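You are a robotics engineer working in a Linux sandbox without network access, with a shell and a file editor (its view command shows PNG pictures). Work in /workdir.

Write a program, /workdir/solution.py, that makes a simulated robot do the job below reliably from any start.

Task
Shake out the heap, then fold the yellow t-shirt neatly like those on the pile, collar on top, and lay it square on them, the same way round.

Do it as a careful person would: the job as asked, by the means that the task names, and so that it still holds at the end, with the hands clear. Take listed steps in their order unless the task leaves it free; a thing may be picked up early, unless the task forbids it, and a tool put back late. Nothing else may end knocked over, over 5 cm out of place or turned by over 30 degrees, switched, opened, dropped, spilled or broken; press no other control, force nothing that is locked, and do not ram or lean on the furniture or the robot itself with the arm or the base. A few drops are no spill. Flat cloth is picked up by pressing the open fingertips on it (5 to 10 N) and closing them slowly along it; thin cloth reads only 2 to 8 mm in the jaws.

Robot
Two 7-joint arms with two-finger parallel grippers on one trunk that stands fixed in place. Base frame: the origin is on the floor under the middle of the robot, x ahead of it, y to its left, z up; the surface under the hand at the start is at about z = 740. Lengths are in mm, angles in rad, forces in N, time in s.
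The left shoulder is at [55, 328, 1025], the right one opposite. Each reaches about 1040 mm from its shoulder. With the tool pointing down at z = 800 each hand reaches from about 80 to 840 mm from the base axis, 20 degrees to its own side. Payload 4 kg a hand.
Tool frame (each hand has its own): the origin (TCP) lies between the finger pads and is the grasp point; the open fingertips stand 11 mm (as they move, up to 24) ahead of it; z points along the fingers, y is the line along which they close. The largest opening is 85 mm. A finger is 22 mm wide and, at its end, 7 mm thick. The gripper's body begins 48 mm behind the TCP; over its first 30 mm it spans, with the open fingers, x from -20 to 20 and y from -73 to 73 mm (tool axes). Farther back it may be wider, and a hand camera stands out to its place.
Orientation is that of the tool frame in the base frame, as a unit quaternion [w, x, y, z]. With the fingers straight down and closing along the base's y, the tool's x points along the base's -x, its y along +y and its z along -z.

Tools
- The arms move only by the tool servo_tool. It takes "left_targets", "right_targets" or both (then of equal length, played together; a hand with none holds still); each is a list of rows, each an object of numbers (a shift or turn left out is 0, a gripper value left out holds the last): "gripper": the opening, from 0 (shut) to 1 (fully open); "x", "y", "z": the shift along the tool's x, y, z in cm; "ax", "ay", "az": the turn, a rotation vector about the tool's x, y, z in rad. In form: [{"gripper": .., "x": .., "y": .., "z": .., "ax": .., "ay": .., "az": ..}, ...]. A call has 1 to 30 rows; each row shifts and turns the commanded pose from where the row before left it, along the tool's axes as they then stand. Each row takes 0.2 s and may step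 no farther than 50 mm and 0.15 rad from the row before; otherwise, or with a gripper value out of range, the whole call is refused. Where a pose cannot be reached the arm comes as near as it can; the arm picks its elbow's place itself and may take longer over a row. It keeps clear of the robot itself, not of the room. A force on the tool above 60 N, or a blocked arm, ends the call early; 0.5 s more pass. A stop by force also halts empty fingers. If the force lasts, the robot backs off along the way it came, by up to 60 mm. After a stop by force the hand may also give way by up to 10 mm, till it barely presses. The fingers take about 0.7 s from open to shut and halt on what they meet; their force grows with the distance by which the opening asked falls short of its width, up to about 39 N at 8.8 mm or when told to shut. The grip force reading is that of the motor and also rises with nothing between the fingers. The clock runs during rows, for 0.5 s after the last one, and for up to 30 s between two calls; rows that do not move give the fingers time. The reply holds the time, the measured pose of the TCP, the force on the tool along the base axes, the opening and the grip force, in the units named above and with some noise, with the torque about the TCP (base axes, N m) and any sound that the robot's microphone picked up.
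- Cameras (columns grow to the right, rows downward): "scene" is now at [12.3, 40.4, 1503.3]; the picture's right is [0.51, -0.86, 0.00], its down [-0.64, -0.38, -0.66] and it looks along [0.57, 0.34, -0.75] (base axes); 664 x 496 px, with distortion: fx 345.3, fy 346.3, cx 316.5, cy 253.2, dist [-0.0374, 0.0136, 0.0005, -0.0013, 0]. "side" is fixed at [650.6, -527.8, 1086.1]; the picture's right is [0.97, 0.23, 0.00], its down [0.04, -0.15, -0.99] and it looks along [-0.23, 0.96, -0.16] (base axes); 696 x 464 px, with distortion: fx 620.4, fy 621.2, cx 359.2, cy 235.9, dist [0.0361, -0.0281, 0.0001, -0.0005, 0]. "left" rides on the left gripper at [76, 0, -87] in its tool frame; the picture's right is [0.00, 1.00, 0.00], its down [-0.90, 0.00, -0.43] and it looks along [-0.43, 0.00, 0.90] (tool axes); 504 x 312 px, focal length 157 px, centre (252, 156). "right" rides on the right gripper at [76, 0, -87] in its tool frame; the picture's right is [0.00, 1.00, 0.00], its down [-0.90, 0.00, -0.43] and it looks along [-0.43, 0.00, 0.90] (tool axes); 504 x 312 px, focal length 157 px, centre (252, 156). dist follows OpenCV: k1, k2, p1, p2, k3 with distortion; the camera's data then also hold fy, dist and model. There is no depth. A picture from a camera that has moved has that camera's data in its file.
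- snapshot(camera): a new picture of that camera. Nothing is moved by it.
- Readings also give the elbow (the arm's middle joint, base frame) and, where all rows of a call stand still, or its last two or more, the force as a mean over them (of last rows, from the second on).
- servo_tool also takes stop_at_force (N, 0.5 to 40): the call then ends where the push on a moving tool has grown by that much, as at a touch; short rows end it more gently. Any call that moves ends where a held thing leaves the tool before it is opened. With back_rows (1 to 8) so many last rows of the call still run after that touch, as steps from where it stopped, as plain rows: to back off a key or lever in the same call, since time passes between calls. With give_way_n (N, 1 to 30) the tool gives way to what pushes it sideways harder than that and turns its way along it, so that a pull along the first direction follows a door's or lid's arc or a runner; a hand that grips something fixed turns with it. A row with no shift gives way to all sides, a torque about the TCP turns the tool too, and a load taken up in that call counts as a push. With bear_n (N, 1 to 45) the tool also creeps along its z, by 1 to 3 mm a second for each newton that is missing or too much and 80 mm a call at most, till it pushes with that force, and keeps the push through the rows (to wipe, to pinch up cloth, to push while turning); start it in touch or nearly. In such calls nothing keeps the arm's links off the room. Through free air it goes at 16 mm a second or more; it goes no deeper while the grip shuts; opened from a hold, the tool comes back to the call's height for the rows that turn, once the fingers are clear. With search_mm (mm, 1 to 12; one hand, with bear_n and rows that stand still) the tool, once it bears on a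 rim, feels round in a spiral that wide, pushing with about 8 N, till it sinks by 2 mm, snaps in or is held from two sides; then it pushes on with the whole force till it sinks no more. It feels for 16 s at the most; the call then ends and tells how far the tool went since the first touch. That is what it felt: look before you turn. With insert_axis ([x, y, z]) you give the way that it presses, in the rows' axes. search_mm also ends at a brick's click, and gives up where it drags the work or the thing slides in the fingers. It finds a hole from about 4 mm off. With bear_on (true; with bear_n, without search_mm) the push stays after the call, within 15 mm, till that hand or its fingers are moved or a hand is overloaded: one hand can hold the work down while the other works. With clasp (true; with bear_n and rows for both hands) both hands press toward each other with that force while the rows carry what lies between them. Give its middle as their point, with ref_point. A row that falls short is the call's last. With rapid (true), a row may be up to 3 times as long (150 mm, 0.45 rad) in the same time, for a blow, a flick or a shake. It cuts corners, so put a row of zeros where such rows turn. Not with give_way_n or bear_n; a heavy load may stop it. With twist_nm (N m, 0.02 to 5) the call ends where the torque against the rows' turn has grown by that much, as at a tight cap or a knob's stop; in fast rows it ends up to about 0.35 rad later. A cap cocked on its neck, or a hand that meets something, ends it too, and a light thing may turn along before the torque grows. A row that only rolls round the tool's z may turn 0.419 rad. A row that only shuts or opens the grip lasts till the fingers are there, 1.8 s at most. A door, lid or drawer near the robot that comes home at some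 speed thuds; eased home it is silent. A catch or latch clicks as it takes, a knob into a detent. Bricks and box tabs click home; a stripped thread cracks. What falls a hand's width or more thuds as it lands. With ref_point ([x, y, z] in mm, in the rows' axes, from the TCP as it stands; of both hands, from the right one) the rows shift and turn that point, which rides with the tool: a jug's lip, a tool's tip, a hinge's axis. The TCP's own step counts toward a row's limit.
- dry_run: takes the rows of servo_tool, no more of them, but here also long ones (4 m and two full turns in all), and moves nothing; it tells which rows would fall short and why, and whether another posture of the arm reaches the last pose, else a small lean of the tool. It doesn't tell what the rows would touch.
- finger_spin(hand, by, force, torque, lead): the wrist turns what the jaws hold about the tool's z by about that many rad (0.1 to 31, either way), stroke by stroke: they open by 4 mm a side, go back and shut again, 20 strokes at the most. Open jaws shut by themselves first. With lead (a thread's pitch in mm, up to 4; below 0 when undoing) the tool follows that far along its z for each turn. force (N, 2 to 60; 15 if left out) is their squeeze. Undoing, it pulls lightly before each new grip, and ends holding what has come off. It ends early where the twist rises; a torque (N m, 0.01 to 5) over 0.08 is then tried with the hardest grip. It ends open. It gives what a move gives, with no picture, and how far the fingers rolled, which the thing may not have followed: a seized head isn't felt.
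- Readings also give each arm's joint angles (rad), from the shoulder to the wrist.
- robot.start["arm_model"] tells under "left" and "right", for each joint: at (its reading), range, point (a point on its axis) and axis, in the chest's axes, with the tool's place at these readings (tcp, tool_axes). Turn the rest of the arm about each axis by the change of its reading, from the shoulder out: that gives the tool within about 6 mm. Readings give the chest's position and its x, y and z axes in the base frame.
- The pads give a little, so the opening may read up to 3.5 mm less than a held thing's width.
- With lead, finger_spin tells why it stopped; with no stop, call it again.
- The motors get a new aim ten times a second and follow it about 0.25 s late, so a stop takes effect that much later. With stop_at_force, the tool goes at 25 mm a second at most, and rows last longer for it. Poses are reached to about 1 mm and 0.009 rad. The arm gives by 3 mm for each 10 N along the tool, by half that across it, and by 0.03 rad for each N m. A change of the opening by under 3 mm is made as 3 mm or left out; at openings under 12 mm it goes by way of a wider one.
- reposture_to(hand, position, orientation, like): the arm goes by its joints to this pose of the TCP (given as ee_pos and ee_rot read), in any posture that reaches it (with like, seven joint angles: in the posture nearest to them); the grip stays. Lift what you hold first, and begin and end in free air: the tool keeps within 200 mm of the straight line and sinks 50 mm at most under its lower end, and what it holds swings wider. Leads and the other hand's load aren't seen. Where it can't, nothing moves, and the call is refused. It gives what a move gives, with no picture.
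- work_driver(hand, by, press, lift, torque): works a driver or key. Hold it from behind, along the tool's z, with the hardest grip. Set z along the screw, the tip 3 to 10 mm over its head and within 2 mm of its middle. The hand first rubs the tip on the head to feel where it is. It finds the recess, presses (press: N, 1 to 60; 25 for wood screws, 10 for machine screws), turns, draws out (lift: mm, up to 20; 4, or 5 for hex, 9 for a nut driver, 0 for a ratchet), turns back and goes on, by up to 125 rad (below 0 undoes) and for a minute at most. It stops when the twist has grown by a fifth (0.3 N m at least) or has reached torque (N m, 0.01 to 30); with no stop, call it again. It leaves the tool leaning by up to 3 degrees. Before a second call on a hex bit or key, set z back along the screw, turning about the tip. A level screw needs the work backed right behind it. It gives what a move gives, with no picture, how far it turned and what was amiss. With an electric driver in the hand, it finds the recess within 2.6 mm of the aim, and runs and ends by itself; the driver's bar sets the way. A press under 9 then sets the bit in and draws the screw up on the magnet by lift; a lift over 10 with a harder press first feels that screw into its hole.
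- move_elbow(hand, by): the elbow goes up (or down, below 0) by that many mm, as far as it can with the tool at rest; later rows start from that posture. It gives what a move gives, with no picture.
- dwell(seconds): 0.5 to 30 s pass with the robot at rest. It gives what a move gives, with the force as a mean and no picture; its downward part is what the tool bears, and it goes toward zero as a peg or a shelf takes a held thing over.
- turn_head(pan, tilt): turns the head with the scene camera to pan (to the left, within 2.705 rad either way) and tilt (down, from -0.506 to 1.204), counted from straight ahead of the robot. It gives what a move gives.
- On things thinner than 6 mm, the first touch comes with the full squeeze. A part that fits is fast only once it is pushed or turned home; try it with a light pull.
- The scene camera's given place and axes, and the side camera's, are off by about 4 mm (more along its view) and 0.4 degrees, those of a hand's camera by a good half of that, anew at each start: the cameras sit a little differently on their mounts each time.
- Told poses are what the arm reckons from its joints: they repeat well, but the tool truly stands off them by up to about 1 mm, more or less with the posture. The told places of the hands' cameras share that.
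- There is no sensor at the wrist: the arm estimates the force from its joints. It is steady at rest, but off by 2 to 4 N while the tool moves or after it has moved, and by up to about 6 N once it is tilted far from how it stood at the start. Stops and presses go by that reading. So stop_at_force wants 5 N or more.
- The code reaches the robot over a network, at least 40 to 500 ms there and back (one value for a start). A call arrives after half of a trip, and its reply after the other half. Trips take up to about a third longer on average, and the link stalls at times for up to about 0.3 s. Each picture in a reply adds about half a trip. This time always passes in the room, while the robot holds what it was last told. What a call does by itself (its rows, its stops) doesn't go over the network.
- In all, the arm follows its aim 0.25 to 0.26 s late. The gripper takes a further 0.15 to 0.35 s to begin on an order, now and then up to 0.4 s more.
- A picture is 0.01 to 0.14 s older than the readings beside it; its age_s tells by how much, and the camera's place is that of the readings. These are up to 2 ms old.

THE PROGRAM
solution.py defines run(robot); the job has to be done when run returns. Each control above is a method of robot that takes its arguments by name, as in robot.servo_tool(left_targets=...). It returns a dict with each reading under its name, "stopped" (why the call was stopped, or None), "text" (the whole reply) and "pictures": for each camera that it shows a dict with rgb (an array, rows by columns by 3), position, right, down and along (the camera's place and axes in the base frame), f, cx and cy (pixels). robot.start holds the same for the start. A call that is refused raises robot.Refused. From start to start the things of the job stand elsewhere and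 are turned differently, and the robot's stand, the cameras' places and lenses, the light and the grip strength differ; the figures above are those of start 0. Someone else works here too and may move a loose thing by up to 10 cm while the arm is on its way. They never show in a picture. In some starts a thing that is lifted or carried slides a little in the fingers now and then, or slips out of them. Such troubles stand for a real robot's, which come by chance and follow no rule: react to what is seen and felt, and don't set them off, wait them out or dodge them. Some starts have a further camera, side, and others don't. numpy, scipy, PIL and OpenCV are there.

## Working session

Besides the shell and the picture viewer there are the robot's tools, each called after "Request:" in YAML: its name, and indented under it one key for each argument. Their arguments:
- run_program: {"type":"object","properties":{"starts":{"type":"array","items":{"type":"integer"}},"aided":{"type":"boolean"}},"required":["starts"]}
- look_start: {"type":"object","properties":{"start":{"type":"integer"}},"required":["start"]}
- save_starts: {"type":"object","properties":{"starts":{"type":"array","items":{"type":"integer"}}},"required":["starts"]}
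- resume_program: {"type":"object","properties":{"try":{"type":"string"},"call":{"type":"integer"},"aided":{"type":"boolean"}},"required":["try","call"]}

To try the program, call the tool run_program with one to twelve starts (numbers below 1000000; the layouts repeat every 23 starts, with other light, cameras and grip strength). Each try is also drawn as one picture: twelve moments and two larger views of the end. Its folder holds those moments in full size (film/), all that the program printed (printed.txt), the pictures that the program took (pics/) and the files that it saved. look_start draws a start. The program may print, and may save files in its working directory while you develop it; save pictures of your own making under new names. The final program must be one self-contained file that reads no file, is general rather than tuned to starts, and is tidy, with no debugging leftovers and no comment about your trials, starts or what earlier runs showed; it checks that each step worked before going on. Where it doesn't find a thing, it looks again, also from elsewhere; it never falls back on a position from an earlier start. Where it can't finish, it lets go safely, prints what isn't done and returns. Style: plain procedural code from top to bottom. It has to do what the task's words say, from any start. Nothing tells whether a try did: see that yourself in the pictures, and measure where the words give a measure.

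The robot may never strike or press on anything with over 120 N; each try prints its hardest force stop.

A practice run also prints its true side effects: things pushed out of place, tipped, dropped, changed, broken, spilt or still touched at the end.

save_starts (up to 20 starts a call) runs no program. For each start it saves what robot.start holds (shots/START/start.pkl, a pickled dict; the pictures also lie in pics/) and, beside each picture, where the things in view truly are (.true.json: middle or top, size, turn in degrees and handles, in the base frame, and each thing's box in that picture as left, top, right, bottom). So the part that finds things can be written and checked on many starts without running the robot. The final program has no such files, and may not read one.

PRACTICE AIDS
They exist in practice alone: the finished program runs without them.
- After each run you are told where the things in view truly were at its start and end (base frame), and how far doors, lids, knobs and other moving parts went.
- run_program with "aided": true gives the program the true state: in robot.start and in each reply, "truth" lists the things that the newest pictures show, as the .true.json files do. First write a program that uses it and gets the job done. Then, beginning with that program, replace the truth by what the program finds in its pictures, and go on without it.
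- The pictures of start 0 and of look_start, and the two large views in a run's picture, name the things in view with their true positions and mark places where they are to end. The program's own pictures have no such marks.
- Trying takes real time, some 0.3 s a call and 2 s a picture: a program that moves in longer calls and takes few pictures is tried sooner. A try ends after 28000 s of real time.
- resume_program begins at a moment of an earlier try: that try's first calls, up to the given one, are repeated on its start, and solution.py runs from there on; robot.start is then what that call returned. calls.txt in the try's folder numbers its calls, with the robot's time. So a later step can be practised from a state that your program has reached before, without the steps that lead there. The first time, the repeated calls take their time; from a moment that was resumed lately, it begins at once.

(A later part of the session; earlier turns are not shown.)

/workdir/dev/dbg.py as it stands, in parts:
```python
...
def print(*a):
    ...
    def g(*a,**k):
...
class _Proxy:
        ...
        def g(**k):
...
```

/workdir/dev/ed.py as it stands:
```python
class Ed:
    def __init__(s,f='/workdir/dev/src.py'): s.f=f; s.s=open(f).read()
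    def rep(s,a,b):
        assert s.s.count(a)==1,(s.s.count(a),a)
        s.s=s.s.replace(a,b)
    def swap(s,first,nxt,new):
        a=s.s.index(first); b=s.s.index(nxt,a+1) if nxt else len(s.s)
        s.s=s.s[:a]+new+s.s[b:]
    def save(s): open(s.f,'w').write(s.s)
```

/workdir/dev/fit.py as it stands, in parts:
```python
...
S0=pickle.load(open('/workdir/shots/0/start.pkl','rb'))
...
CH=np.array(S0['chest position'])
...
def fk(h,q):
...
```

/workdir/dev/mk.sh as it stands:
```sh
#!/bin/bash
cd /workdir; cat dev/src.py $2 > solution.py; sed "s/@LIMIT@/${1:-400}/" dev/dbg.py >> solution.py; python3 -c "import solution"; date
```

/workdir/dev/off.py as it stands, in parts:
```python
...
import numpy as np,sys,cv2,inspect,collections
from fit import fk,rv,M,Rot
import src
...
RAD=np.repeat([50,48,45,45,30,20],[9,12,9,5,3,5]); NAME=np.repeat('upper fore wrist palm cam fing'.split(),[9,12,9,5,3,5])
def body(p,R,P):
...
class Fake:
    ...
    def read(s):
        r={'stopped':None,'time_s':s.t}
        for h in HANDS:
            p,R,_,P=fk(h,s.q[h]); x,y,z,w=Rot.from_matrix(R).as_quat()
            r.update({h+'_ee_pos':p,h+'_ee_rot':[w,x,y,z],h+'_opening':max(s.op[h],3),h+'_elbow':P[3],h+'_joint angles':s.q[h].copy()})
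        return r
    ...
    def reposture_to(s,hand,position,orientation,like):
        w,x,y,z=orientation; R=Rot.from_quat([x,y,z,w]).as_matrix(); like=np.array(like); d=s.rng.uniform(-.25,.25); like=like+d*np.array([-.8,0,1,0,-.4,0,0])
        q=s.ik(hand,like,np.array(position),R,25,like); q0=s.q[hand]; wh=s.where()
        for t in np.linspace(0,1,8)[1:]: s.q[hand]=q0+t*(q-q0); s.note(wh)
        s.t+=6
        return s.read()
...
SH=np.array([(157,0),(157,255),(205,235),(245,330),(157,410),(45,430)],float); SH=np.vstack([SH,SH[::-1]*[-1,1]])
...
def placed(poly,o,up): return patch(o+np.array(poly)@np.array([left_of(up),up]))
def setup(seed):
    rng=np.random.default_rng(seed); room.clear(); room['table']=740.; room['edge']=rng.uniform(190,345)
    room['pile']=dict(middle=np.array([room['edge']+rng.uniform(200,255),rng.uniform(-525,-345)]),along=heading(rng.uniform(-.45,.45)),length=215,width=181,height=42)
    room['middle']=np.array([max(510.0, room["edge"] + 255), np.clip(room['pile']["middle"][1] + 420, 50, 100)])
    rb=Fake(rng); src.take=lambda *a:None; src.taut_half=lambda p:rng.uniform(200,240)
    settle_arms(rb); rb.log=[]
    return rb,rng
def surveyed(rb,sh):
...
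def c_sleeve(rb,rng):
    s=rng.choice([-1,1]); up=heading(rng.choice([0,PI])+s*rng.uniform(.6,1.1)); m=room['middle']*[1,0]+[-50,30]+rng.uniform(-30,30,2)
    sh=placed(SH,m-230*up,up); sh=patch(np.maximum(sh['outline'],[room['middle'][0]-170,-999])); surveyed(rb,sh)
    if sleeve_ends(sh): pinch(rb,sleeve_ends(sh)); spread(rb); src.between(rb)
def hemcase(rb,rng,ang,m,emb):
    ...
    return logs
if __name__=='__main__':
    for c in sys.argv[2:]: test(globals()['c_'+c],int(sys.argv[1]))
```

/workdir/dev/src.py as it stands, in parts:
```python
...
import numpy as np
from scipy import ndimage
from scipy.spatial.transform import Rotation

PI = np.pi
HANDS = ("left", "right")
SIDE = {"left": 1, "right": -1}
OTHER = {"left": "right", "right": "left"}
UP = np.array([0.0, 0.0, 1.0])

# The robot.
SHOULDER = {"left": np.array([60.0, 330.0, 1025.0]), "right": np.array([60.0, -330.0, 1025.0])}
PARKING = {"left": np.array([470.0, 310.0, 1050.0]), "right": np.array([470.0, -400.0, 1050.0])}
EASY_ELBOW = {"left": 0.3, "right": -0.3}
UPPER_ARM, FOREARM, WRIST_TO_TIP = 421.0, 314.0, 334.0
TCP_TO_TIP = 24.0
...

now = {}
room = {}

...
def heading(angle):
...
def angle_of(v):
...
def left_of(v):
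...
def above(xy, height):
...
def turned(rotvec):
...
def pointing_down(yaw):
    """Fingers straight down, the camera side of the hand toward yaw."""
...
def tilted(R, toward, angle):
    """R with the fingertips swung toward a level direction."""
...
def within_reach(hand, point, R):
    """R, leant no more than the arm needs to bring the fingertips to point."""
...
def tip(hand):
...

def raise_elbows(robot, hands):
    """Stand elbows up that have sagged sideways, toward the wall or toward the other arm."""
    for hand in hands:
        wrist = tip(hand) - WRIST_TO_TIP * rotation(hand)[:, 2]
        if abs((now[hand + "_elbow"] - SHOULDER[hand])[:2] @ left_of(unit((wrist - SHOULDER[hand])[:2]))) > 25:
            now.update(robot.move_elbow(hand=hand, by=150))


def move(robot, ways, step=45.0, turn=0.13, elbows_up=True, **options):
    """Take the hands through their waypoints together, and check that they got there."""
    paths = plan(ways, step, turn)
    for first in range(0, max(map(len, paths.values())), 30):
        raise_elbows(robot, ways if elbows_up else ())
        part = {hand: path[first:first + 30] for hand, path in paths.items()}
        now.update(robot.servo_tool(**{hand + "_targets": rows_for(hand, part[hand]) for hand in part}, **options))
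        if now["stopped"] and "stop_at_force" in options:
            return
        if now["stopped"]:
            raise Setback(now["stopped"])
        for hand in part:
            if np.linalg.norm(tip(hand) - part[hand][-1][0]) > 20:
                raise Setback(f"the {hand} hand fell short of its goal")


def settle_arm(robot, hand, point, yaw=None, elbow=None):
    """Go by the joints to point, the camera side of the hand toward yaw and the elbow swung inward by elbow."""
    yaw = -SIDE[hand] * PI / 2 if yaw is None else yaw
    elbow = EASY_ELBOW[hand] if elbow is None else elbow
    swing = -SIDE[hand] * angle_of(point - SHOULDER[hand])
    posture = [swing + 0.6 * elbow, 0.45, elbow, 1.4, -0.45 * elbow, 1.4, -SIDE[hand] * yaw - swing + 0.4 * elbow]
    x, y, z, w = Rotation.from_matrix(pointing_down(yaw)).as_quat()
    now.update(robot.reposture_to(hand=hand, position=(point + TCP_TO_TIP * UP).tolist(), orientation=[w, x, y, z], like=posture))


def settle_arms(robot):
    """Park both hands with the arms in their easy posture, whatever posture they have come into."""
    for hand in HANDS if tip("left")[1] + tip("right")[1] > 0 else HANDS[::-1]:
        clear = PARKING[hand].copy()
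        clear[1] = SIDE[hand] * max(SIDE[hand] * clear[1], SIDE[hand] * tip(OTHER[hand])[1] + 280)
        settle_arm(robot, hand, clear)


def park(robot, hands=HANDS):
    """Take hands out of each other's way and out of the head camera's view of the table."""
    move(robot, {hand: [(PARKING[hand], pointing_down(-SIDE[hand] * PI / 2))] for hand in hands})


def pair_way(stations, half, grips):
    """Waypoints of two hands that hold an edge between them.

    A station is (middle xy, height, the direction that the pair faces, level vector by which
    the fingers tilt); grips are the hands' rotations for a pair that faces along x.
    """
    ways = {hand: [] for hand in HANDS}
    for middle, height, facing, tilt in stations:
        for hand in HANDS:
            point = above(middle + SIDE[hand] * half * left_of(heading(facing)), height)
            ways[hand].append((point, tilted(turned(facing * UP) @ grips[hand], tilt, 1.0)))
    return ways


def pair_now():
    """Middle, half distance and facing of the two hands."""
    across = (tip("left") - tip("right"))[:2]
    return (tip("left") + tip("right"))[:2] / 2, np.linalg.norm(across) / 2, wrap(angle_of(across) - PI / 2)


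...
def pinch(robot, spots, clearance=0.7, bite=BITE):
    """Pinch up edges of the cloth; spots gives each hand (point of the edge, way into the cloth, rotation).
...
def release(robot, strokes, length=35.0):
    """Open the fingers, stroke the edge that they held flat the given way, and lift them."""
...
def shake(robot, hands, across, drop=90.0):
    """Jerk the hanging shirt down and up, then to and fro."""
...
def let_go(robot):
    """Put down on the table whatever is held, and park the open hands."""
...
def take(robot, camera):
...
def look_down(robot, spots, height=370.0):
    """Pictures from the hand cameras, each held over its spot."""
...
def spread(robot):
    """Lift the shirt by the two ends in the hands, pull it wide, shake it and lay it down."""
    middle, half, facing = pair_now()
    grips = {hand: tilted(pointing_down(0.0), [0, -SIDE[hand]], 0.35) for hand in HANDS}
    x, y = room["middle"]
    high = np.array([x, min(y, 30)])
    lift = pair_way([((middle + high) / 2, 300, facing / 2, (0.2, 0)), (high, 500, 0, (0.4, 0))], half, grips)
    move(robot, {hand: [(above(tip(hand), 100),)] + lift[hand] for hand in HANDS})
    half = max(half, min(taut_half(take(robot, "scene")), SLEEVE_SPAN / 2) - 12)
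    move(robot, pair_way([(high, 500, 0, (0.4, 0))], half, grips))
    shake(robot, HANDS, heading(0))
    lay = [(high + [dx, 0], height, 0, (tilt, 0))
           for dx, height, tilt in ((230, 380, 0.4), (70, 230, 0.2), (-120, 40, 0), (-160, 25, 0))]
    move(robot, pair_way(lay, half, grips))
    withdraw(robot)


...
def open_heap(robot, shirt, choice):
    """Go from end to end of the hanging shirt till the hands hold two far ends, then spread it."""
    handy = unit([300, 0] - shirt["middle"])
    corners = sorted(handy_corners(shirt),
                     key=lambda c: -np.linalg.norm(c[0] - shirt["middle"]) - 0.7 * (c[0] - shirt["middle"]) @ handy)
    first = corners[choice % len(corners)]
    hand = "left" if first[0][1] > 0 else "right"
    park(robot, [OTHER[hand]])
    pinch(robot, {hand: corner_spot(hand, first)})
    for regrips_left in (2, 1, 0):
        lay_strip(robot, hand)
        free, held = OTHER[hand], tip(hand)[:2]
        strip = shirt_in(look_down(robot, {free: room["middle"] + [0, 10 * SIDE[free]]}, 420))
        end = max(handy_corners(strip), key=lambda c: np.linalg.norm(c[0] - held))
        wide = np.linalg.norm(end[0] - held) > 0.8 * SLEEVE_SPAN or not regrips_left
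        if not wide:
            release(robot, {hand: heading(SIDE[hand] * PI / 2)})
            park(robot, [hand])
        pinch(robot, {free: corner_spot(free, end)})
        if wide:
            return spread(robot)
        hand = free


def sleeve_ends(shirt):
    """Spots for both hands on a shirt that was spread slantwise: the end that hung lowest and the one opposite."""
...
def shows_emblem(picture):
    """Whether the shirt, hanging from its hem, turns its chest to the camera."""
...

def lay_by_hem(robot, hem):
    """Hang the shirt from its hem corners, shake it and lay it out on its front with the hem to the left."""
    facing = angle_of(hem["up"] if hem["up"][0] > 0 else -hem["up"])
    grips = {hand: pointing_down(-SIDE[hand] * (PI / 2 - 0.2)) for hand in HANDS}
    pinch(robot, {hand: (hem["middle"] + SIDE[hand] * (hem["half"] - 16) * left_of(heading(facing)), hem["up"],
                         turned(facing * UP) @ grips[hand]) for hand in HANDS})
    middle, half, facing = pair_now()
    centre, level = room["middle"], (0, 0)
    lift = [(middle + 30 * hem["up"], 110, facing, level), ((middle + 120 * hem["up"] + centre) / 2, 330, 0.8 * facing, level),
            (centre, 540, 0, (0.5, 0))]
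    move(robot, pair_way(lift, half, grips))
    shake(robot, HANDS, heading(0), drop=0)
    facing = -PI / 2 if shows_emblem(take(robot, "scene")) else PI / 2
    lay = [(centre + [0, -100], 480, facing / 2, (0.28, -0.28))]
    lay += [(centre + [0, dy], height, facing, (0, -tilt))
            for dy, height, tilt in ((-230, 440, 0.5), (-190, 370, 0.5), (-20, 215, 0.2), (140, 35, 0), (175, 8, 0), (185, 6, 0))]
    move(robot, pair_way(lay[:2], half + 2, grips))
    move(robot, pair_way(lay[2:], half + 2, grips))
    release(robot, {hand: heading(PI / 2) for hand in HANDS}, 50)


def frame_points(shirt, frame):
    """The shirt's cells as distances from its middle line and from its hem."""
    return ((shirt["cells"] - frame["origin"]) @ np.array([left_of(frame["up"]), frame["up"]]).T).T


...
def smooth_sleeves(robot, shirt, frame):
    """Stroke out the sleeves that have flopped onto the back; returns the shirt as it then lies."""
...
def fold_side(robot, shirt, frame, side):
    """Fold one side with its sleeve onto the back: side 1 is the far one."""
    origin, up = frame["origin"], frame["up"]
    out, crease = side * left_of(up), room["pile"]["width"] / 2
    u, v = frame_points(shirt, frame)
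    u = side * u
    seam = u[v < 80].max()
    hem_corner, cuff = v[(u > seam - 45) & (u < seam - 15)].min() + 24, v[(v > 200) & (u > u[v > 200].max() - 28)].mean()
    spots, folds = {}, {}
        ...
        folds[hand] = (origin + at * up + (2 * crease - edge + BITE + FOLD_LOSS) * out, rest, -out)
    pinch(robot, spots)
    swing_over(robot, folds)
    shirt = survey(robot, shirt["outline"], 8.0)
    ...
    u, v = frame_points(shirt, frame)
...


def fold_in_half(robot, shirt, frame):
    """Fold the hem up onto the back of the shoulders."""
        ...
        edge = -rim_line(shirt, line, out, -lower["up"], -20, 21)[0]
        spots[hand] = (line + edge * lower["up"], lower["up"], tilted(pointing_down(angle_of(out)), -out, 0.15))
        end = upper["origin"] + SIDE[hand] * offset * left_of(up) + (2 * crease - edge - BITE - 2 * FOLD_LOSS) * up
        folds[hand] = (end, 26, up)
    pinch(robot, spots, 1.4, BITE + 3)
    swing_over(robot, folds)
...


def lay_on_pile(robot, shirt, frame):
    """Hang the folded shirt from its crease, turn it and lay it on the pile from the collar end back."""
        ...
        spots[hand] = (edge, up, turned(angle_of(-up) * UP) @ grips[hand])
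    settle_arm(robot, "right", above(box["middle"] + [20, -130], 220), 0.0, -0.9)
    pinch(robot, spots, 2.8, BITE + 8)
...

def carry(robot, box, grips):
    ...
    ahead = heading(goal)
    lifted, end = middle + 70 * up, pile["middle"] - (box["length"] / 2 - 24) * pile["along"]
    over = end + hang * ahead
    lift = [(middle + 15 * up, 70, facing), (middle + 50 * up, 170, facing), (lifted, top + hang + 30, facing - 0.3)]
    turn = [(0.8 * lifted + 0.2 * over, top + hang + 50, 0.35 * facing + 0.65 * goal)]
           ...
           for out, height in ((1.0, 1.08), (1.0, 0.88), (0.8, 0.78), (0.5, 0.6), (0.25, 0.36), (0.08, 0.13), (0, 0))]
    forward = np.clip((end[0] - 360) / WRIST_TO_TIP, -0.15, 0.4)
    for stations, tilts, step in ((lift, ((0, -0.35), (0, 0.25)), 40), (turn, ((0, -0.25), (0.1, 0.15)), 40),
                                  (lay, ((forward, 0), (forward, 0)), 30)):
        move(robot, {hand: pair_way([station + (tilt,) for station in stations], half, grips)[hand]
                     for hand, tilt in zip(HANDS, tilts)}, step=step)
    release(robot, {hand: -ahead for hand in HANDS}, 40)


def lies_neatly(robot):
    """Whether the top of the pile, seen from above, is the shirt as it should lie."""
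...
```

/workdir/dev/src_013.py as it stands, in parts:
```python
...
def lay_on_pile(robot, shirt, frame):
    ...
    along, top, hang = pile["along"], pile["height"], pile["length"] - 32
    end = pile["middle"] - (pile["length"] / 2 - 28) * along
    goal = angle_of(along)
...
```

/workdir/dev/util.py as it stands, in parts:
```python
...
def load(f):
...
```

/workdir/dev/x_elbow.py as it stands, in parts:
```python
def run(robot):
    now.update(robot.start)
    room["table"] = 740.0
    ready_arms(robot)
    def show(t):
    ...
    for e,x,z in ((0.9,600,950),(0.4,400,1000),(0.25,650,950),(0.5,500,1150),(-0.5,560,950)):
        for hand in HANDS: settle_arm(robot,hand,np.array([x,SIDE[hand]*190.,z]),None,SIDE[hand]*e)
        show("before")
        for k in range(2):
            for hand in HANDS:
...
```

```bash
cd /workdir/runs; cut -c1-200 019*/dbg.txt
```

```text
      ! 1 move_elbow ['left hand out of reach, approached as far as the arm can: row 1']
before 26.2 left [0.606, 0.709, 0.709, 1.19, -0.445, 1.393, 1.623] [291.7, 178.0, 1342.0] [600.1, 189.7, 974.1] -89
before 26.2 right [-0.04, 0.724, -0.606, 1.155, 0.4, 1.377, 1.054] [335.1, -346.9, 1342.1] [600.2, -190.1, 973.9] -86
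      ! 7 move_elbow ['left hand out of reach, approached as far as the arm can: row 1']
      ! 8 move_elbow ['right hand out of reach, approached as far as the arm can: row 1']
after 29.4 left [0.428, 0.654, 0.34, 1.182, -0.211, 1.339, 1.463] [297.1, 228.2, 1357.1] [600.1, 189.5, 973.9] -39
after 29.4 right [0.133, 0.661, -0.236, 1.168, 0.154, 1.33, 1.218] [316.0, -301.1, 1358.0] [600.0, -190.0, 973.9] -37
      ! 9 move_elbow ['left hand out of reach, approached as far as the arm can: row 1']
      ! 10 move_elbow ['right hand out of reach, approached as far as the arm can: row 1']
after 31.2 left [0.428, 0.654, 0.34, 1.182, -0.211, 1.339, 1.463] [297.1, 228.2, 1357.1] [600.1, 189.5, 974.1] -39
after 31.2 right [0.133, 0.661, -0.236, 1.168, 0.154, 1.33, 1.218] [316.0, -301.1, 1358.0] [600.1, -190.1, 973.9] -37
before 35.6 left [0.499, 0.169, 0.134, 1.745, -0.026, 1.23, 1.21] [125.2, 301.2, 1439.1] [399.8, 190.1, 1024.4] -2
before 35.6 right [-0.082, 0.211, -0.572, 1.73, 0.124, 1.232, 1.049] [144.0, -343.1, 1437.0] [400.0, -190.3, 1024.6] -44
      ! 13 move_elbow ['left hand out of reach, approached as far as the arm can: row 1']
      ! 14 move_elbow ['right hand out of reach, approached as far as the arm can: row 1']
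after 37.4 left [0.499, 0.168, 0.134, 1.745, -0.026, 1.229, 1.21] [125.2, 301.2, 1439.1] [399.8, 190.1, 1024.5] -2
after 37.4 right [-0.082, 0.215, -0.572, 1.728, 0.124, 1.234, 1.049] [145.1, -343.1, 1437.1] [400.4, -190.2, 1024.4] -45
      ! 15 move_elbow ['left hand out of reach, approached as far as the arm can: row 1']
      ! 16 move_elbow ['right hand out of reach, approached as far as the arm can: row 1']
after 39.2 left [0.499, 0.168, 0.134, 1.745, -0.026, 1.229, 1.21] [125.2, 301.2, 1439.1] [399.8, 190.1, 1024.5] -2
after 39.2 right [-0.082, 0.215, -0.572, 1.728, 0.124, 1.234, 1.049] [145.1, -343.1, 1437.1] [400.4, -190.2, 1024.4] -45
before 44.8 left [0.318, 0.78, 0.213, 0.923, -0.15, 1.454, 1.422] [344.1, 241.9, 1322.9] [650.2, 190.7, 974.3] -20
before 44.8 right [0.302, 0.771, 0.173, 0.939, -0.124, 1.436, 1.41] [343.0, -248.0, 1326.0] [649.6, -190.0, 974.1] 15
      ! 19 move_elbow ['left hand out of reach, approached as far as the arm can: row 1']
      ! 20 move_elbow ['right hand out of reach, approached as far as the arm can: row 1']
after 46.6 left [0.318, 0.78, 0.213, 0.923, -0.15, 1.454, 1.422] [344.1, 241.9, 1322.9] [650.2, 190.6, 974.3] -20
after 46.6 right [0.302, 0.771, 0.173, 0.941, -0.124, 1.435, 1.41] [341.9, -248.0, 1326.0] [649.6, -190.0, 974.1] 15
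      ! 21 move_elbow ['left hand out of reach, approached as far as the arm can: row 1']
      ! 22 move_elbow ['right hand out of reach, approached as far as the arm can: row 1']
after 48.4 left [0.318, 0.78, 0.213, 0.923, -0.15, 1.454, 1.422] [344.1, 241.9, 1322.9] [650.2, 190.6, 974.3] -20
after 48.4 right [0.302, 0.771, 0.173, 0.941, -0.124, 1.435, 1.41] [341.9, -248.0, 1326.0] [649.6, -190.1, 974.1] 15
before 52.0 left [0.412, 0.374, 0.188, 0.986, -0.07, 1.789, 1.318] [203.8, 272.9, 1416.0] [499.2, 190.1, 1174.3] -11
before 52.0 right [0.265, 0.372, -0.068, 0.986, 0.024, 1.777, 1.248] [209.0, -295.1, 1417.2] [499.7, -190.6, 1174.4] -12
      ! 25 move_elbow ['left hand out of reach, approached as far as the arm can: row 1']
      ! 26 move_elbow ['right hand out of reach, approached as far as the arm can: row 1']
after 53.8 left [0.412, 0.374, 0.188, 0.986, -0.07, 1.789, 1.318] [203.8, 272.9, 1416.0] [499.3, 190.2, 1174.4] -11
after 53.8 right [0.267, 0.379, -0.066, 0.976, 0.026, 1.789, 1.248] [211.1, -293.9, 1416.0] [499.9, -190.6, 1174.3] -11
      ! 27 move_elbow ['left hand out of reach, approached as far as the arm can: row 1']
      ! 28 move_elbow ['right hand out of reach, approached as far as the arm can: row 1']
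after 55.5 left [0.412, 0.374, 0.188, 0.986, -0.07, 1.789, 1.318] [203.8, 272.9, 1416.0] [499.3, 190.2, 1174.4] -11
after 55.5 right [0.267, 0.379, -0.066, 0.976, 0.026, 1.789, 1.248] [211.1, -293.9, 1416.0] [499.9, -190.6, 1174.3] -11
before 60.1 left [0.045, 0.59, -0.396, 1.326, 0.23, 1.271, 1.121] [292.0, 325.0, 1375.9] [560.2, 190.1, 973.7] 58
before 60.1 right [0.524, 0.572, 0.435, 1.349, -0.243, 1.276, 1.496] [262.0, -220.2, 1376.8] [559.8, -190.2, 973.9] 51
      ! 31 move_elbow ['left hand out of reach, approached as far as the arm can: row 1']
      ! 32 move_elbow ['right hand out of reach, approached as far as the arm can: row 1']
after 62.9 left [0.185, 0.562, -0.148, 1.333, 0.087, 1.253, 1.23] [279.8, 293.9, 1381.1] [559.9, 190.1, 973.8] 25
after 62.9 right [0.339, 0.552, 0.117, 1.34, -0.066, 1.255, 1.356] [270.0, -261.9, 1383.1] [559.9, -190.2, 974.4] 9
      ! 33 move_elbow ['left hand out of reach, approached as far as the arm can: row 1']
      ! 34 move_elbow ['right hand out of reach, approached as far as the arm can: row 1']
after 64.7 left [0.185, 0.562, -0.148, 1.333, 0.087, 1.253, 1.23] [281.0, 294.0, 1381.1] [559.9, 190.1, 973.8] 25
after 64.7 right [0.339, 0.552, 0.117, 1.34, -0.066, 1.255, 1.356] [271.0, -262.0, 1383.0] [559.7, -190.1, 974.2] 9
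room {table:740.00} max elbow y 325.0 real 57
```

```bash
cd /workdir/dev && python3 - <<'E'
from ed import Ed
e=Ed()
e.swap('def raise_elbows','def move(','')
e.rep(', elbows_up=True, **options',', **options'); e.rep('        raise_elbows(robot, ways if elbows_up else ())\n','')
e.rep('from scipy import ndimage\n','from scipy import ndimage, optimize\n')
e.swap('def settle_arm(','def settle_arms','''def posture_for(hand, point, R, elbow):
    """The joint angles that bring the fingertips to point, with the elbow swung to the right by elbow."""
    model = {key: np.array(value, float) for key, value in room["arms"][hand].items()}

    def misfit(angles):
        axes = model["tool_axes"].T
        place = model["tcp"] + TCP_TO_TIP * axes[:, 2]
        for pivot, axis, angle in list(zip(model["point"], model["axis"], angles - model["at"]))[::-1]:
            turn = turned(angle * axis)
            place, axes = pivot + turn @ (place - pivot), turn @ axes
        return [*(now["chest position"] + place - point) / 300, *(axes - R).ravel(), angles[2] - SIDE[hand] * elbow]

    swing = -SIDE[hand] * angle_of(point - SHOULDER[hand])
    return optimize.least_squares(misfit, [swing, 0.45, 0, 1.4, 0, 1.4, -SIDE[hand] * angle_of(R[:, 0]) - swing]).x


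def settle_arm(robot, hand, point, elbow=0.3, yaw=None):
    """Go by the joints to point, with the elbow swung to the right by elbow and the camera side of the hand toward yaw."""
    R = within_reach(hand, point, pointing_down(-SIDE[hand] * PI / 2 if yaw is None else yaw))
    x, y, z, w = Rotation.from_matrix(R).as_quat()
    now.update(robot.reposture_to(hand=hand, position=(point - TCP_TO_TIP * R[:, 2]).tolist(), orientation=[w, x, y, z],
                                  like=posture_for(hand, point, R, elbow).tolist()))


''')
e.rep('EASY_ELBOW = {"left": 0.3, "right": -0.3}\n','')
e.rep('220), 0.0, -0.9)','220), 0.7, 0.0)')
e.rep('''    room["table"] = 740.0
''','''    room.update(table=740.0, arms=robot.start["arm_model"])
''')
e.save()
e=Ed('/workdir/dev/x_elbow.py')
e.rep('room["table"] = 740.0','room.update(table=740.0, arms=robot.start["arm_model"])')
e.rep('None,SIDE[hand]*e','e'); e.s=e.s[:e.s.index('        for k in range(2)')]
e.s+='''    for e in (0.5,0.0,0.6):
        for hand in HANDS: settle_arm(robot,hand,tip(hand)+12*UP,e)
        show(e)
'''
e.save()
E
./mk.sh 400 dev/x_elbow.py
```

```text
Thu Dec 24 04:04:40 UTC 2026
```

Request:
run_program:
  starts: [0]
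  aided: true

```text
start 0: the program ran to its end; ended at 59 s after 19 calls; force stops 0; side effects: none; picture: runs/020_start0/film.png
truly, at the start (base frame, mm): yellow t-shirt middle [628.0, 331.0, 772.0], its own corners (two of the hem, then the upper outer ends) [[628.0, 410.0, 741.0], [632.0, 337.0, 741.0], [527.0, 286.0, 741.0], [708.0, 382.0, 741.0]], the middle of its top edge [601.0, 248.0, 745.0], 20% lying open
truly, at the end (base frame, mm): yellow t-shirt middle [628.0, 331.0, 772.0], its own corners (two of the hem, then the upper outer ends) [[628.0, 410.0, 741.0], [632.0, 337.0, 741.0], [527.0, 286.0, 741.0], [708.0, 382.0, 741.0]], the middle of its top edge [601.0, 248.0, 745.0], 20% lying open; folded yellow t-shirt middle [501.0, -443.0, 771.0], turned -91.0 degrees; folded yellow t-shirt middle [511.0, -441.0, 750.0], turned -94.0 degrees
```

```bash
cd /workdir/runs; cut -c1-200 020*/dbg.txt
```

```text
before 23.0 left [0.651, 0.735, 0.824, 1.192, -0.524, 1.424, 1.681] [291.9, 163.1, 1333.9] [600.3, 190.1, 974.3] -104
before 23.0 right [-0.148, 0.805, -0.897, 1.154, 0.609, 1.443, 0.922] [355.1, -382.3, 1320.0] [599.8, -189.3, 973.0] -126
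before 27.6 left [0.705, 0.169, 0.379, 1.756, -0.068, 1.227, 1.264] [119.9, 287.1, 1438.9] [399.7, 190.0, 1023.8] -17
before 27.6 right [0.058, 0.195, -0.396, 1.731, 0.08, 1.232, 1.101] [138.9, -331.0, 1438.2] [400.1, -190.2, 1024.2] -31
before 33.3 left [0.333, 0.775, 0.243, 0.939, -0.169, 1.442, 1.435] [341.0, 237.8, 1324.1] [650.1, 189.7, 974.2] -24
before 33.3 right [0.12, 0.798, -0.269, 0.916, 0.19, 1.452, 1.234] [357.9, -299.0, 1319.9] [649.9, -190.1, 973.8] -38
before 37.2 left [0.593, 0.389, 0.513, 0.993, -0.192, 1.799, 1.414] [198.1, 244.1, 1412.9] [500.1, 189.8, 1174.1] -40
before 37.2 right [0.044, 0.419, -0.485, 0.96, 0.194, 1.803, 1.119] [227.9, -328.9, 1409.9] [500.3, -189.9, 1174.3] -50
before 43.9 left [-0.007, 0.604, -0.489, 1.326, 0.281, 1.278, 1.08] [297.1, 338.0, 1373.1] [560.1, 190.1, 974.5] 71
before 43.9 right [0.572, 0.583, 0.524, 1.351, -0.291, 1.286, 1.529] [260.0, -208.1, 1374.1] [560.0, -190.2, 973.9] 64
0.5 50.6 left [0.569, 0.572, 0.515, 1.325, -0.276, 1.318, 1.517] [258.1, 210.9, 1376.9] [560.2, 190.2, 986.6] -61
0.5 50.6 right [-0.003, 0.599, -0.489, 1.299, 0.278, 1.314, 1.086] [294.1, -336.9, 1374.0] [560.1, -190.0, 985.9] -70
0.0 54.7 left [0.269, 0.538, 0.002, 1.283, -0.002, 1.325, 1.304] [269.0, 278.0, 1386.0] [560.2, 190.5, 998.8] 6
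0.0 54.7 right [0.264, 0.538, -0.01, 1.285, 0.005, 1.321, 1.295] [270.0, -278.8, 1386.1] [560.1, -190.2, 997.9] -7
0.6 59.1 left [0.571, 0.555, 0.534, 1.274, -0.279, 1.384, 1.518] [252.1, 214.0, 1381.1] [559.7, 190.4, 1010.6] -61
0.6 59.1 right [-0.042, 0.602, -0.579, 1.239, 0.323, 1.395, 1.058] [295.1, -346.0, 1373.9] [560.7, -190.8, 1009.4] -79
room {table:740.00, arms:{left:{at:[-1.94, -0.70, -1.05, 2.07, -0.60, 1.49, -2.07], range:[[-3.05, 3.05], [-2.20, 2.20], [-3.05, 3.05], [0.03, 2.53], [-3.05, 3.05], [-2.04, 2.04], [-3.05, 3.05]], poin
```

```bash
cd /workdir/dev && python3 - <<'E'
from ed import Ed
e=Ed()
e.rep('now = {}\n','P = dict(hl=0.3,hr=0.3,ht=0.45,ht0=0.2,he=0.15,fl=0.3,fr=0.3,gl=0.1,gr=0.4,gtl=0.15,gtr=0.15,cl=0.3,cr=0.7,sl=0.3,sr=0.3,lt=0.35)\nnow = {}\n')
e.rep('''def park(robot, hands=HANDS):''','''def set_elbows(robot, *elbows):
    """Swing the elbows to the right, each so far that the next step keeps them off the wall and off each other."""
    for hand, elbow in zip(HANDS, elbows):
        settle_arm(robot, hand, tip(hand) - 15 * UP, elbow)


def park(robot, hands=HANDS):''')
e.swap('def pair_way','def pair_now','''def pair_way(stations, half, grips):
    """Waypoints of two hands that hold an edge between them.

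    A station is (middle xy, height, the direction that the pair faces, how far the fingers tilt forward,
    how far each hand tilts away from its own side); grips are the hands' rotations for a pair that faces along x.
    """
    ways = {hand: [] for hand in HANDS}
    for middle, height, facing, forward, inward in stations:
        for hand, tilt in zip(HANDS, inward):
            point = above(middle + SIDE[hand] * half * left_of(heading(facing)), height)
            ways[hand].append((point, tilted(turned(facing * UP) @ grips[hand], (forward, -SIDE[hand] * tilt), 1.0)))
    return ways


''')
e.rep('facing / 2, (0.2, 0)), (high, 500, 0, (0.4, 0))]','facing / 2, 0.2, UPRIGHT), (high, 500, 0, 0.4, UPRIGHT)]')
e.rep('[(high, 500, 0, (0.4, 0))]','[(high, 500, 0, 0.4, UPRIGHT)]')
e.rep('height, 0, (tilt, 0))','height, 0, tilt, UPRIGHT)')
e.rep('UP = np.array([0.0, 0.0, 1.0])\n','UP = np.array([0.0, 0.0, 1.0])\nUPRIGHT = (0.0, 0.0)\n')
e.swap('def lay_by_hem','def frame_points','''def lay_by_hem(robot, hem):
    """Hang the shirt from its hem corners, shake it and lay it out on its front with the hem to the left."""
    facing = angle_of(max(hem["up"], -hem["up"], key=lambda way: way @ hem["middle"]))
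    grips = {hand: pointing_down(-SIDE[hand] * (PI / 2 - 0.2)) for hand in HANDS}
    set_elbows(robot, P['hl'], P['hr'])
    pinch(robot, {hand: (hem["middle"] + SIDE[hand] * (hem["half"] - 16) * left_of(heading(facing)), hem["up"],
                         turned(facing * UP) @ grips[hand]) for hand in HANDS})
    middle, half, facing = pair_now()
    centre = room["middle"]
    lift = [(middle + 30 * hem["up"], 110, facing, 0, UPRIGHT),
            ((middle + 120 * hem["up"] + centre) / 2, 330, 0.7 * facing, 0, (0.15, 0.15)), (centre, 540, 0, 0.5, UPRIGHT)]
    move(robot, pair_way(lift, half, grips))
    shake(robot, HANDS, heading(0), drop=0)
    facing = -PI / 2 if shows_emblem(take(robot, "scene")) else PI / 2
    turn = [(centre + [0, -100], 480, facing / 2, 0.28, (0.28, 0)), (centre + [0, -230], 440, facing, 0, (0.5, P['ht0']))]
    lay = [(centre + [0, dy], height, facing, 0, inward) for dy, height, inward in
           ((-190, 370, (0.5, P['ht0'])), (-20, 215, (0.3, P['ht'])), (140, 35, (0.1, P['ht'])), (175, 8, (0, P['he']+0.1)), (185, 6, (0, P['he'])))]
    for stations in (turn, lay):
        move(robot, pair_way(stations, half + 2, grips))
    release(robot, {hand: heading(PI / 2) for hand in HANDS}, 50)
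    move(robot, {"right": [(tip("right") + [0, -200, 40],)]})


''')
e.rep('''    pinch(robot, spots)
''','''    set_elbows(robot, P['fl'], P['fr'])
    pinch(robot, spots)
''')
e.rep('''    pinch(robot, spots, 1.4''','''    set_elbows(robot, P['gl'], P['gr'])
    pinch(robot, spots, 1.4''')
e.rep('-out, 0.15))',"-out, P['gt'+hand[0]]))")
e.rep('''    settle_arm(robot, "right", above(box["middle"] + [20, -130], 220), 0.7, 0.0)''','''    settle_arm(robot, "left", tip("left") - 15 * UP, P['cl'])
    settle_arm(robot, "right", above(box["middle"] + [20, -130], 220), P['cr'], 0.0)''')
e.swap('    lift = [(middle + 15 * up, 70','    release(robot, {hand: -ahead','''    forward = np.clip((end[0] - 360) / WRIST_TO_TIP, -0.15, 0.4)
    lift = [(middle + shift * up, height, facing - swing, 0, (0.35, 0.25))
            for shift, height, swing in ((15, 70, 0), (50, 170, 0), (70, top + hang + 30, 0.3))]
    turn = [(0.8 * lift[-1][0] + 0.2 * over, top + hang + 50, 0.35 * facing + 0.65 * goal, 0.05, (0.25, 0.15))]
    lay = [(end + out * hang * ahead, top + 18 + height * hang, goal, forward, UPRIGHT)
           for out, height in ((1.0, 1.08), (1.0, 0.88), (0.8, 0.78), (0.5, 0.6), (0.25, 0.36), (0.08, 0.13), (0, 0))]
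    for stations, step in ((lift, 40), (turn, 40), (lay, 30)):
        move(robot, pair_way(stations, half, grips), step=step)
''')
e.rep('    lifted, end = middle + 70 * up, pile','    end = pile')
e.rep('''    park(robot, [OTHER[hand]])
''','''    set_elbows(robot, P['sl'], P['sr'])
    park(robot, [OTHER[hand]])
''')
e.save()
e=Ed('/workdir/dev/off.py')
e.rep("r={'stopped':None,","r={'chest position':CH,'stopped':None,"); e.rep("import fk,rv,M,Rot","import fk,rv,M,Rot,CH,S0")
e.rep("room['table']=740.;","room['table']=740.; room['arms']=S0['arm_model'];"); e.rep("uniform(-.25,.25)","uniform(-.07,.07)")
e.rep("    room['middle']=np","    if seed<4: room['edge']=[190,345][seed%2]; room['pile']['middle']=np.array([room['edge']+[205,250][seed%2],[-525,-345][seed//2]])\n    room['middle']=np")
e.rep("if sleeve_ends(sh): ","if sleeve_ends(sh): set_elbows(rb,P['sl'],P['sr']); ")
e.rep("if __name__","""def c_half(rb,rng):
    up=heading(-PI/2+rng.uniform(-.12,.15)); o=room['middle']+[0,215]+rng.uniform(-15,15,2); fr=dict(origin=o,up=up,widths=np.array([315.,315]))
    sh=placed(np.clip(SH,[-91,0],[91,999]),o,up); surveyed(rb,sh)
    nx=placed(np.clip(SH,[-91,212],[91,999]),o,up); src.shirt_in=lambda *a,**k:nx; fold_in_half(rb,sh,fr)
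def c_sides(rb,rng):
    up=heading(-PI/2+rng.uniform(-.12,.15)); o=room['middle']+[0,215]+rng.uniform(-15,15,2); fr=dict(origin=o,up=up,widths=np.array([315.,315])); sh=placed(SH,o,up); surveyed(rb,sh)
    if rng.random()<.5: smooth_sleeves(rb,placed(np.clip(SH,[-160,0],[160,999]),o,up),fr)
    for side,lo in((1,-999),(-1,-91)):
        nx=placed(np.clip(SH,[lo,0],[91,999]),o,up); src.shirt_in=lambda *a,**k:nx; sh=fold_side(rb,sh,fr,side)
def c_carry(rb,rng):
    up=heading(-PI/2+rng.uniform(-.12,.15)); o=room['middle']+[0,215]+rng.uniform(-15,15,2); fr=dict(origin=o,up=up,widths=np.array([315.,315]))
    sh=placed(np.clip(SH,[-91,212],[91,999]),o,up); surveyed(rb,sh); lay_on_pile(rb,sh,fr); let_go(rb); look_down(rb,{'right':room['pile']['middle']+[0,30]})
def score(a):
    case,n,kw=a; old=dict(P); P.update(kw); logs=[]
    for seed in range(n):
        rb,rng=setup(seed); globals()['c_'+case](rb,rng); logs+=rb.log
    P.update(old); g=min(logs,key=lambda l:l['gap']); m=min(logs,key=lambda l:l['lim'])
    return f"{case} {kw} gap {g['gap']:.0f} {g['pair']} {g['w'].split('/')[-1]} ey {max(l['ey'] for l in logs):.0f} lim {m['lim']:.2f} {m['j']} err {max(l['err'] for l in logs):.2f}"
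def scan(cases,n,**ks):
    import itertools,multiprocessing
    with multiprocessing.Pool(2) as p:
        for r in p.map(score,[(c,n,dict(zip(ks,v))) for c in cases.split() for v in itertools.product(*ks.values())]): print(r)
if __name__""")
e.save()
E
export OMP_NUM_THREADS=1; time python3 -c "
from off import *
scan('hem hemback',4,hl=[0.1,0.4],hr=[0.3,0.7],ht0=[0.2,0.45])
scan('half',4,gl=[-0.2,0.1],gr=[0,0.4,0.8],gtr=[0.15,0.3])
scan('sides',4,fl=[0.2,0.5],fr=[0.2,0.6])
scan('carry',4,cl=[0,0.4],cr=[0.5,0.9])
"
```

```text
hem {'hl': 0.1, 'hr': 0.3, 'ht0': 0.2} gap 4 fore-fore release:308 ey 342 lim 0.15 l7 err 0.27
hem {'hl': 0.1, 'hr': 0.3, 'ht0': 0.45} gap 4 fore-fore release:308 ey 342 lim 0.15 l7 err 0.27
hem {'hl': 0.1, 'hr': 0.7, 'ht0': 0.2} gap 4 fore-fore release:308 ey 342 lim 0.15 l7 err 0.27
hem {'hl': 0.1, 'hr': 0.7, 'ht0': 0.45} gap 4 fore-fore release:308 ey 342 lim 0.15 l7 err 0.27
hem {'hl': 0.4, 'hr': 0.3, 'ht0': 0.2} gap -17 fore-fore release:308 ey 347 lim -0.02 l7 err 0.27
hem {'hl': 0.4, 'hr': 0.3, 'ht0': 0.45} gap -17 fore-fore release:308 ey 347 lim -0.02 l7 err 0.27
hem {'hl': 0.4, 'hr': 0.7, 'ht0': 0.2} gap -17 fore-fore release:308 ey 347 lim -0.02 l7 err 0.27
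hem {'hl': 0.4, 'hr': 0.7, 'ht0': 0.45} gap -17 fore-fore release:308 ey 347 lim -0.02 l7 err 0.27
hemback {'hl': 0.1, 'hr': 0.3, 'ht0': 0.2} gap 18 cam-cam release:308 ey 342 lim 0.21 r6 err 0.25
hemback {'hl': 0.1, 'hr': 0.3, 'ht0': 0.45} gap 18 cam-cam release:308 ey 342 lim 0.21 r6 err 0.25
hemback {'hl': 0.1, 'hr': 0.7, 'ht0': 0.2} gap 18 cam-cam release:308 ey 342 lim 0.17 r6 err 0.25
hemback {'hl': 0.1, 'hr': 0.7, 'ht0': 0.45} gap 18 cam-cam release:308 ey 342 lim 0.17 r6 err 0.25
hemback {'hl': 0.4, 'hr': 0.3, 'ht0': 0.2} gap 18 cam-cam release:308 ey 347 lim 0.21 r6 err 0.25
hemback {'hl': 0.4, 'hr': 0.3, 'ht0': 0.45} gap 18 cam-cam release:308 ey 347 lim 0.21 r6 err 0.25
hemback {'hl': 0.4, 'hr': 0.7, 'ht0': 0.2} gap 18 cam-cam release:308 ey 347 lim 0.17 r6 err 0.25
hemback {'hl': 0.4, 'hr': 0.7, 'ht0': 0.45} gap 18 cam-cam release:308 ey 347 lim 0.17 r6 err 0.25
half {'gl': -0.2, 'gr': 0, 'gtr': 0.15} gap -7 fore-fore swing_over:766 ey 337 lim -0.22 r7 err 0.21
half {'gl': -0.2, 'gr': 0, 'gtr': 0.3} gap -5 fore-fore swing_over:766 ey 337 lim -0.09 r7 err 0.23
half {'gl': -0.2, 'gr': 0.4, 'gtr': 0.15} gap -7 fore-fore swing_over:766 ey 337 lim 0.13 r7 err 0.24
half {'gl': -0.2, 'gr': 0.4, 'gtr': 0.3} gap -5 fore-fore swing_over:766 ey 337 lim -0.14 r5 err 0.52
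half {'gl': -0.2, 'gr': 0.8, 'gtr': 0.15} gap -7 fore-fore swing_over:766 ey 337 lim -0.14 r5 err 0.49
half {'gl': -0.2, 'gr': 0.8, 'gtr': 0.3} gap -5 fore-fore swing_over:766 ey 337 lim -0.20 r5 err 0.68
half {'gl': 0.1, 'gr': 0, 'gtr': 0.15} gap -27 fore-fore swing_over:766 ey 305 lim -0.22 r7 err 0.21
half {'gl': 0.1, 'gr': 0, 'gtr': 0.3} gap -25 fore-fore swing_over:766 ey 305 lim -0.09 r7 err 0.23
half {'gl': 0.1, 'gr': 0.4, 'gtr': 0.15} gap -27 fore-fore swing_over:766 ey 305 lim 0.13 r7 err 0.24
half {'gl': 0.1, 'gr': 0.4, 'gtr': 0.3} gap -25 fore-fore swing_over:766 ey 305 lim -0.14 r5 err 0.52
half {'gl': 0.1, 'gr': 0.8, 'gtr': 0.15} gap -27 fore-fore swing_over:766 ey 305 lim -0.14 r5 err 0.49
half {'gl': 0.1, 'gr': 0.8, 'gtr': 0.3} gap -25 fore-fore swing_over:766 ey 305 lim -0.20 r5 err 0.68
sides {'fl': 0.2, 'fr': 0.2} gap 86 cam-cam swing_over:766 ey 316 lim 0.15 l4 err 0.38
sides {'fl': 0.2, 'fr': 0.6} gap 86 cam-cam swing_over:766 ey 316 lim 0.15 l4 err 0.80
sides {'fl': 0.5, 'fr': 0.2} gap 86 cam-cam swing_over:766 ey 332 lim 0.16 l4 err 0.70
sides {'fl': 0.5, 'fr': 0.6} gap 86 cam-cam swing_over:766 ey 332 lim 0.16 l4 err 0.80
carry {'cl': 0, 'cr': 0.5} gap -5 cam-palm pinch:293 ey 313 lim 0.15 r4 err 0.26
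carry {'cl': 0, 'cr': 0.9} gap -5 cam-palm pinch:293 ey 313 lim 0.16 r4 err 0.38
carry {'cl': 0.4, 'cr': 0.5} gap -5 cam-palm pinch:293 ey 308 lim 0.15 r4 err 0.37
carry {'cl': 0.4, 'cr': 0.9} gap -5 cam-palm pinch:293 ey 308 lim 0.16 r4 err 0.38
real	0m26.588s
user	0m50.491s
sys	0m0.304s
```

```bash
cd /workdir/dev && cat > cal.py <<'E'
from off import *
import pickle,glob
ok=collections.defaultdict(list)
def gaps(ql,qr):
    F={h:fk(h,np.array(q)) for h,q in zip(HANDS,(ql,qr))}; A,B=(body(F[h][0],F[h][1],F[h][3]) for h in HANDS)
    D=np.linalg.norm(A[:,None]-B,axis=2)-RAD[:,None]-RAD
    return {a+'-'+b:D[NAME==a][:,NAME==b].min() for a in set(NAME) for b in set(NAME)}
for d in sorted(glob.glob('/workdir/runs/01[2-8]*')):
    L=[l for l in pickle.load(open(d+'/log.pkl','rb')) if l[0]!='snapshot']
    for i,(n,k,r) in enumerate(L):
        g=gaps(r['left_joint angles'],r['right_joint angles'])
        if 'would meet' in r['text']:
            if 'would meet' not in L[i-1][2]['text']: print(d[-11:],i,[(k,round(g[k])) for k in sorted(g,key=g.get)[:3]])
        else:
            for k in g: ok[k].append(g[k])
print({k:np.sort(v)[:3].round().tolist() for k,v in ok.items() if min(v)<45})
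E
python3 cal.py | grep -v 018_start1
```

```text
/012_start1 17 [('fing-fore', -14), ('palm-fore', 44), ('fing-wrist', 47)]
/012_start1 25 [('wrist-cam', -9), ('palm-cam', 14), ('cam-fing', 16)]
012_start10 17 [('fing-fore', -20), ('fing-wrist', 14), ('palm-fore', 40)]
012_start10 25 [('wrist-cam', -14), ('palm-cam', 1), ('fore-cam', 24)]
012_start12 17 [('fing-fore', -15), ('palm-fore', 42), ('fing-wrist', 46)]
012_start12 25 [('wrist-cam', -10), ('palm-cam', 4), ('cam-cam', 16)]
012_start17 17 [('fing-fore', -10), ('fing-wrist', -1), ('palm-fore', 47)]
012_start17 25 [('wrist-cam', -13), ('palm-cam', 5), ('fore-cam', 20)]
/012_start2 17 [('fing-fore', -5), ('fing-wrist', -2), ('palm-fore', 53)]
/012_start2 25 [('wrist-cam', -14), ('palm-cam', 1), ('fore-cam', 23)]
/012_start9 17 [('fing-fore', -15), ('palm-fore', 26), ('fing-wrist', 34)]
/012_start9 25 [('wrist-cam', -15), ('palm-cam', 4), ('fore-cam', 18)]
/013_start0 55 [('cam-palm', 16), ('fore-fore', 19), ('wrist-fore', 22)]
/013_start1 55 [('fore-fore', 17), ('wrist-fore', 20), ('cam-palm', 21)]
013_start17 89 [('fore-fore', 18), ('cam-palm', 20), ('wrist-fore', 21)]
/013_start3 57 [('fore-fore', 20), ('wrist-fore', 23), ('cam-palm', 23)]
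/013_start5 58 [('fore-upper', 8), ('wrist-upper', 11), ('cam-palm', 47)]
/013_start9 55 [('fore-fore', 23), ('cam-palm', 24), ('wrist-fore', 26)]
/014_start0 7 [('cam-palm', 12), ('fore-fore', 18), ('wrist-fore', 21)]
/014_start0 15 [('cam-palm', 11), ('fore-fore', 17), ('wrist-fore', 20)]
/014_start0 23 [('fore-fore', 8), ('cam-palm', 10), ('wrist-fore', 12)]
/014_start2 7 [('cam-palm', 13), ('fore-fore', 15), ('wrist-fore', 18)]
/014_start2 13 [('cam-palm', 13), ('fore-fore', 14), ('wrist-fore', 17)]
/014_start2 19 [('cam-palm', 8), ('cam-wrist', 23), ('fore-fore', 32)]
/014_start2 27 [('fore-fore', 12), ('cam-palm', 13), ('wrist-fore', 16)]
/014_start4 7 [('cam-palm', 12), ('fore-fore', 18), ('wrist-fore', 21)]
/014_start4 15 [('cam-palm', 11), ('fore-fore', 19), ('wrist-fore', 22)]
/014_start6 7 [('cam-palm', 0), ('fore-fore', 11), ('cam-wrist', 12)]
/014_start6 15 [('cam-palm', 14), ('fore-fore', 26), ('wrist-fore', 29)]
/014_start6 23 [('cam-palm', 13), ('fore-fore', 22), ('wrist-fore', 25)]
/014_start6 31 [('cam-palm', 5), ('fore-fore', 12), ('wrist-fore', 15)]
/014_start9 7 [('cam-palm', 10), ('fore-fore', 10), ('wrist-fore', 13)]
/014_start9 13 [('cam-palm', 13), ('fore-fore', 18), ('wrist-fore', 21)]
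/014_start9 21 [('cam-palm', 11), ('fore-fore', 16), ('wrist-fore', 19)]
/014_start9 29 [('fore-fore', 9), ('wrist-fore', 12), ('cam-palm', 13)]
/015_start0 10 [('fore-upper', -21), ('cam-palm', -15), ('wrist-upper', -13)]
/015_start0 52 [('fore-upper', -26), ('wrist-upper', -23), ('cam-palm', 18)]
/015_start4 10 [('fore-upper', -21), ('cam-palm', -14), ('wrist-upper', -14)]
/015_start4 19 [('fore-upper', -14), ('wrist-upper', -11), ('cam-palm', 17)]
/015_start6 54 [('fore-upper', -26), ('wrist-upper', -23), ('cam-palm', 18)]
/016_start2 49 [('cam-palm', 0), ('cam-wrist', 5), ('fore-fore', 21)]
/018_start2 36 [('wrist-fore', -15), ('palm-fore', -7), ('cam-cam', 14)]
/018_start3 36 [('wrist-fore', -1), ('palm-fore', 0), ('cam-cam', 24)]
/018_start8 36 [('wrist-fore', 1), ('palm-fore', 3), ('cam-cam', 24)]
{'upper-wrist': [16.0, 18.0, 18.0], 'upper-fore': [13.0, 15.0, 15.0], 'cam-cam': [-14.0, -13.0, -3.0], 'cam-fing': [17.0, 21.0, 27.0], 'cam-wrist': [-15.0, -15.0, -14.0], 'cam-palm': [-18.0, -18.0, -17.0], 'cam-fore': [26.0, 83.0, 84.0], 'fing-cam': [20.0, 21.0, 62.0], 'fing-palm': [38.0, 39.0, 40.0], 'fing-fore': [44.0, 49.0, 51.0], 'wrist-upper': [-6.0, -3.0, 2.0], 'wrist-cam': [-14.0, -14.0, -13.0], 'wrist-wrist': [25.0, 28.0, 35.0], 'wrist-palm': [21.0, 21.0, 23.0], 'wrist-fore': [-5.0, 11.0, 12.0], 'palm-upper': [32.0, 37.0, 38.0], 'palm-cam': [-15.0, -14.0, -12.0], 'palm-fing': [31.0, 34.0, 35.0], 'palm-wrist': [25.0, 28.0, 35.0], 'palm-palm': [11.0, 14.0, 14.0], 'palm-fore': [-5.0, 78.0, 85.0], 'fore-upper': [-9.0, -6.0, -1.0], 'fore-wrist': [14.0, 16.0, 17.0], 'fore-fore': [8.0, 9.0, 11.0]}
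```

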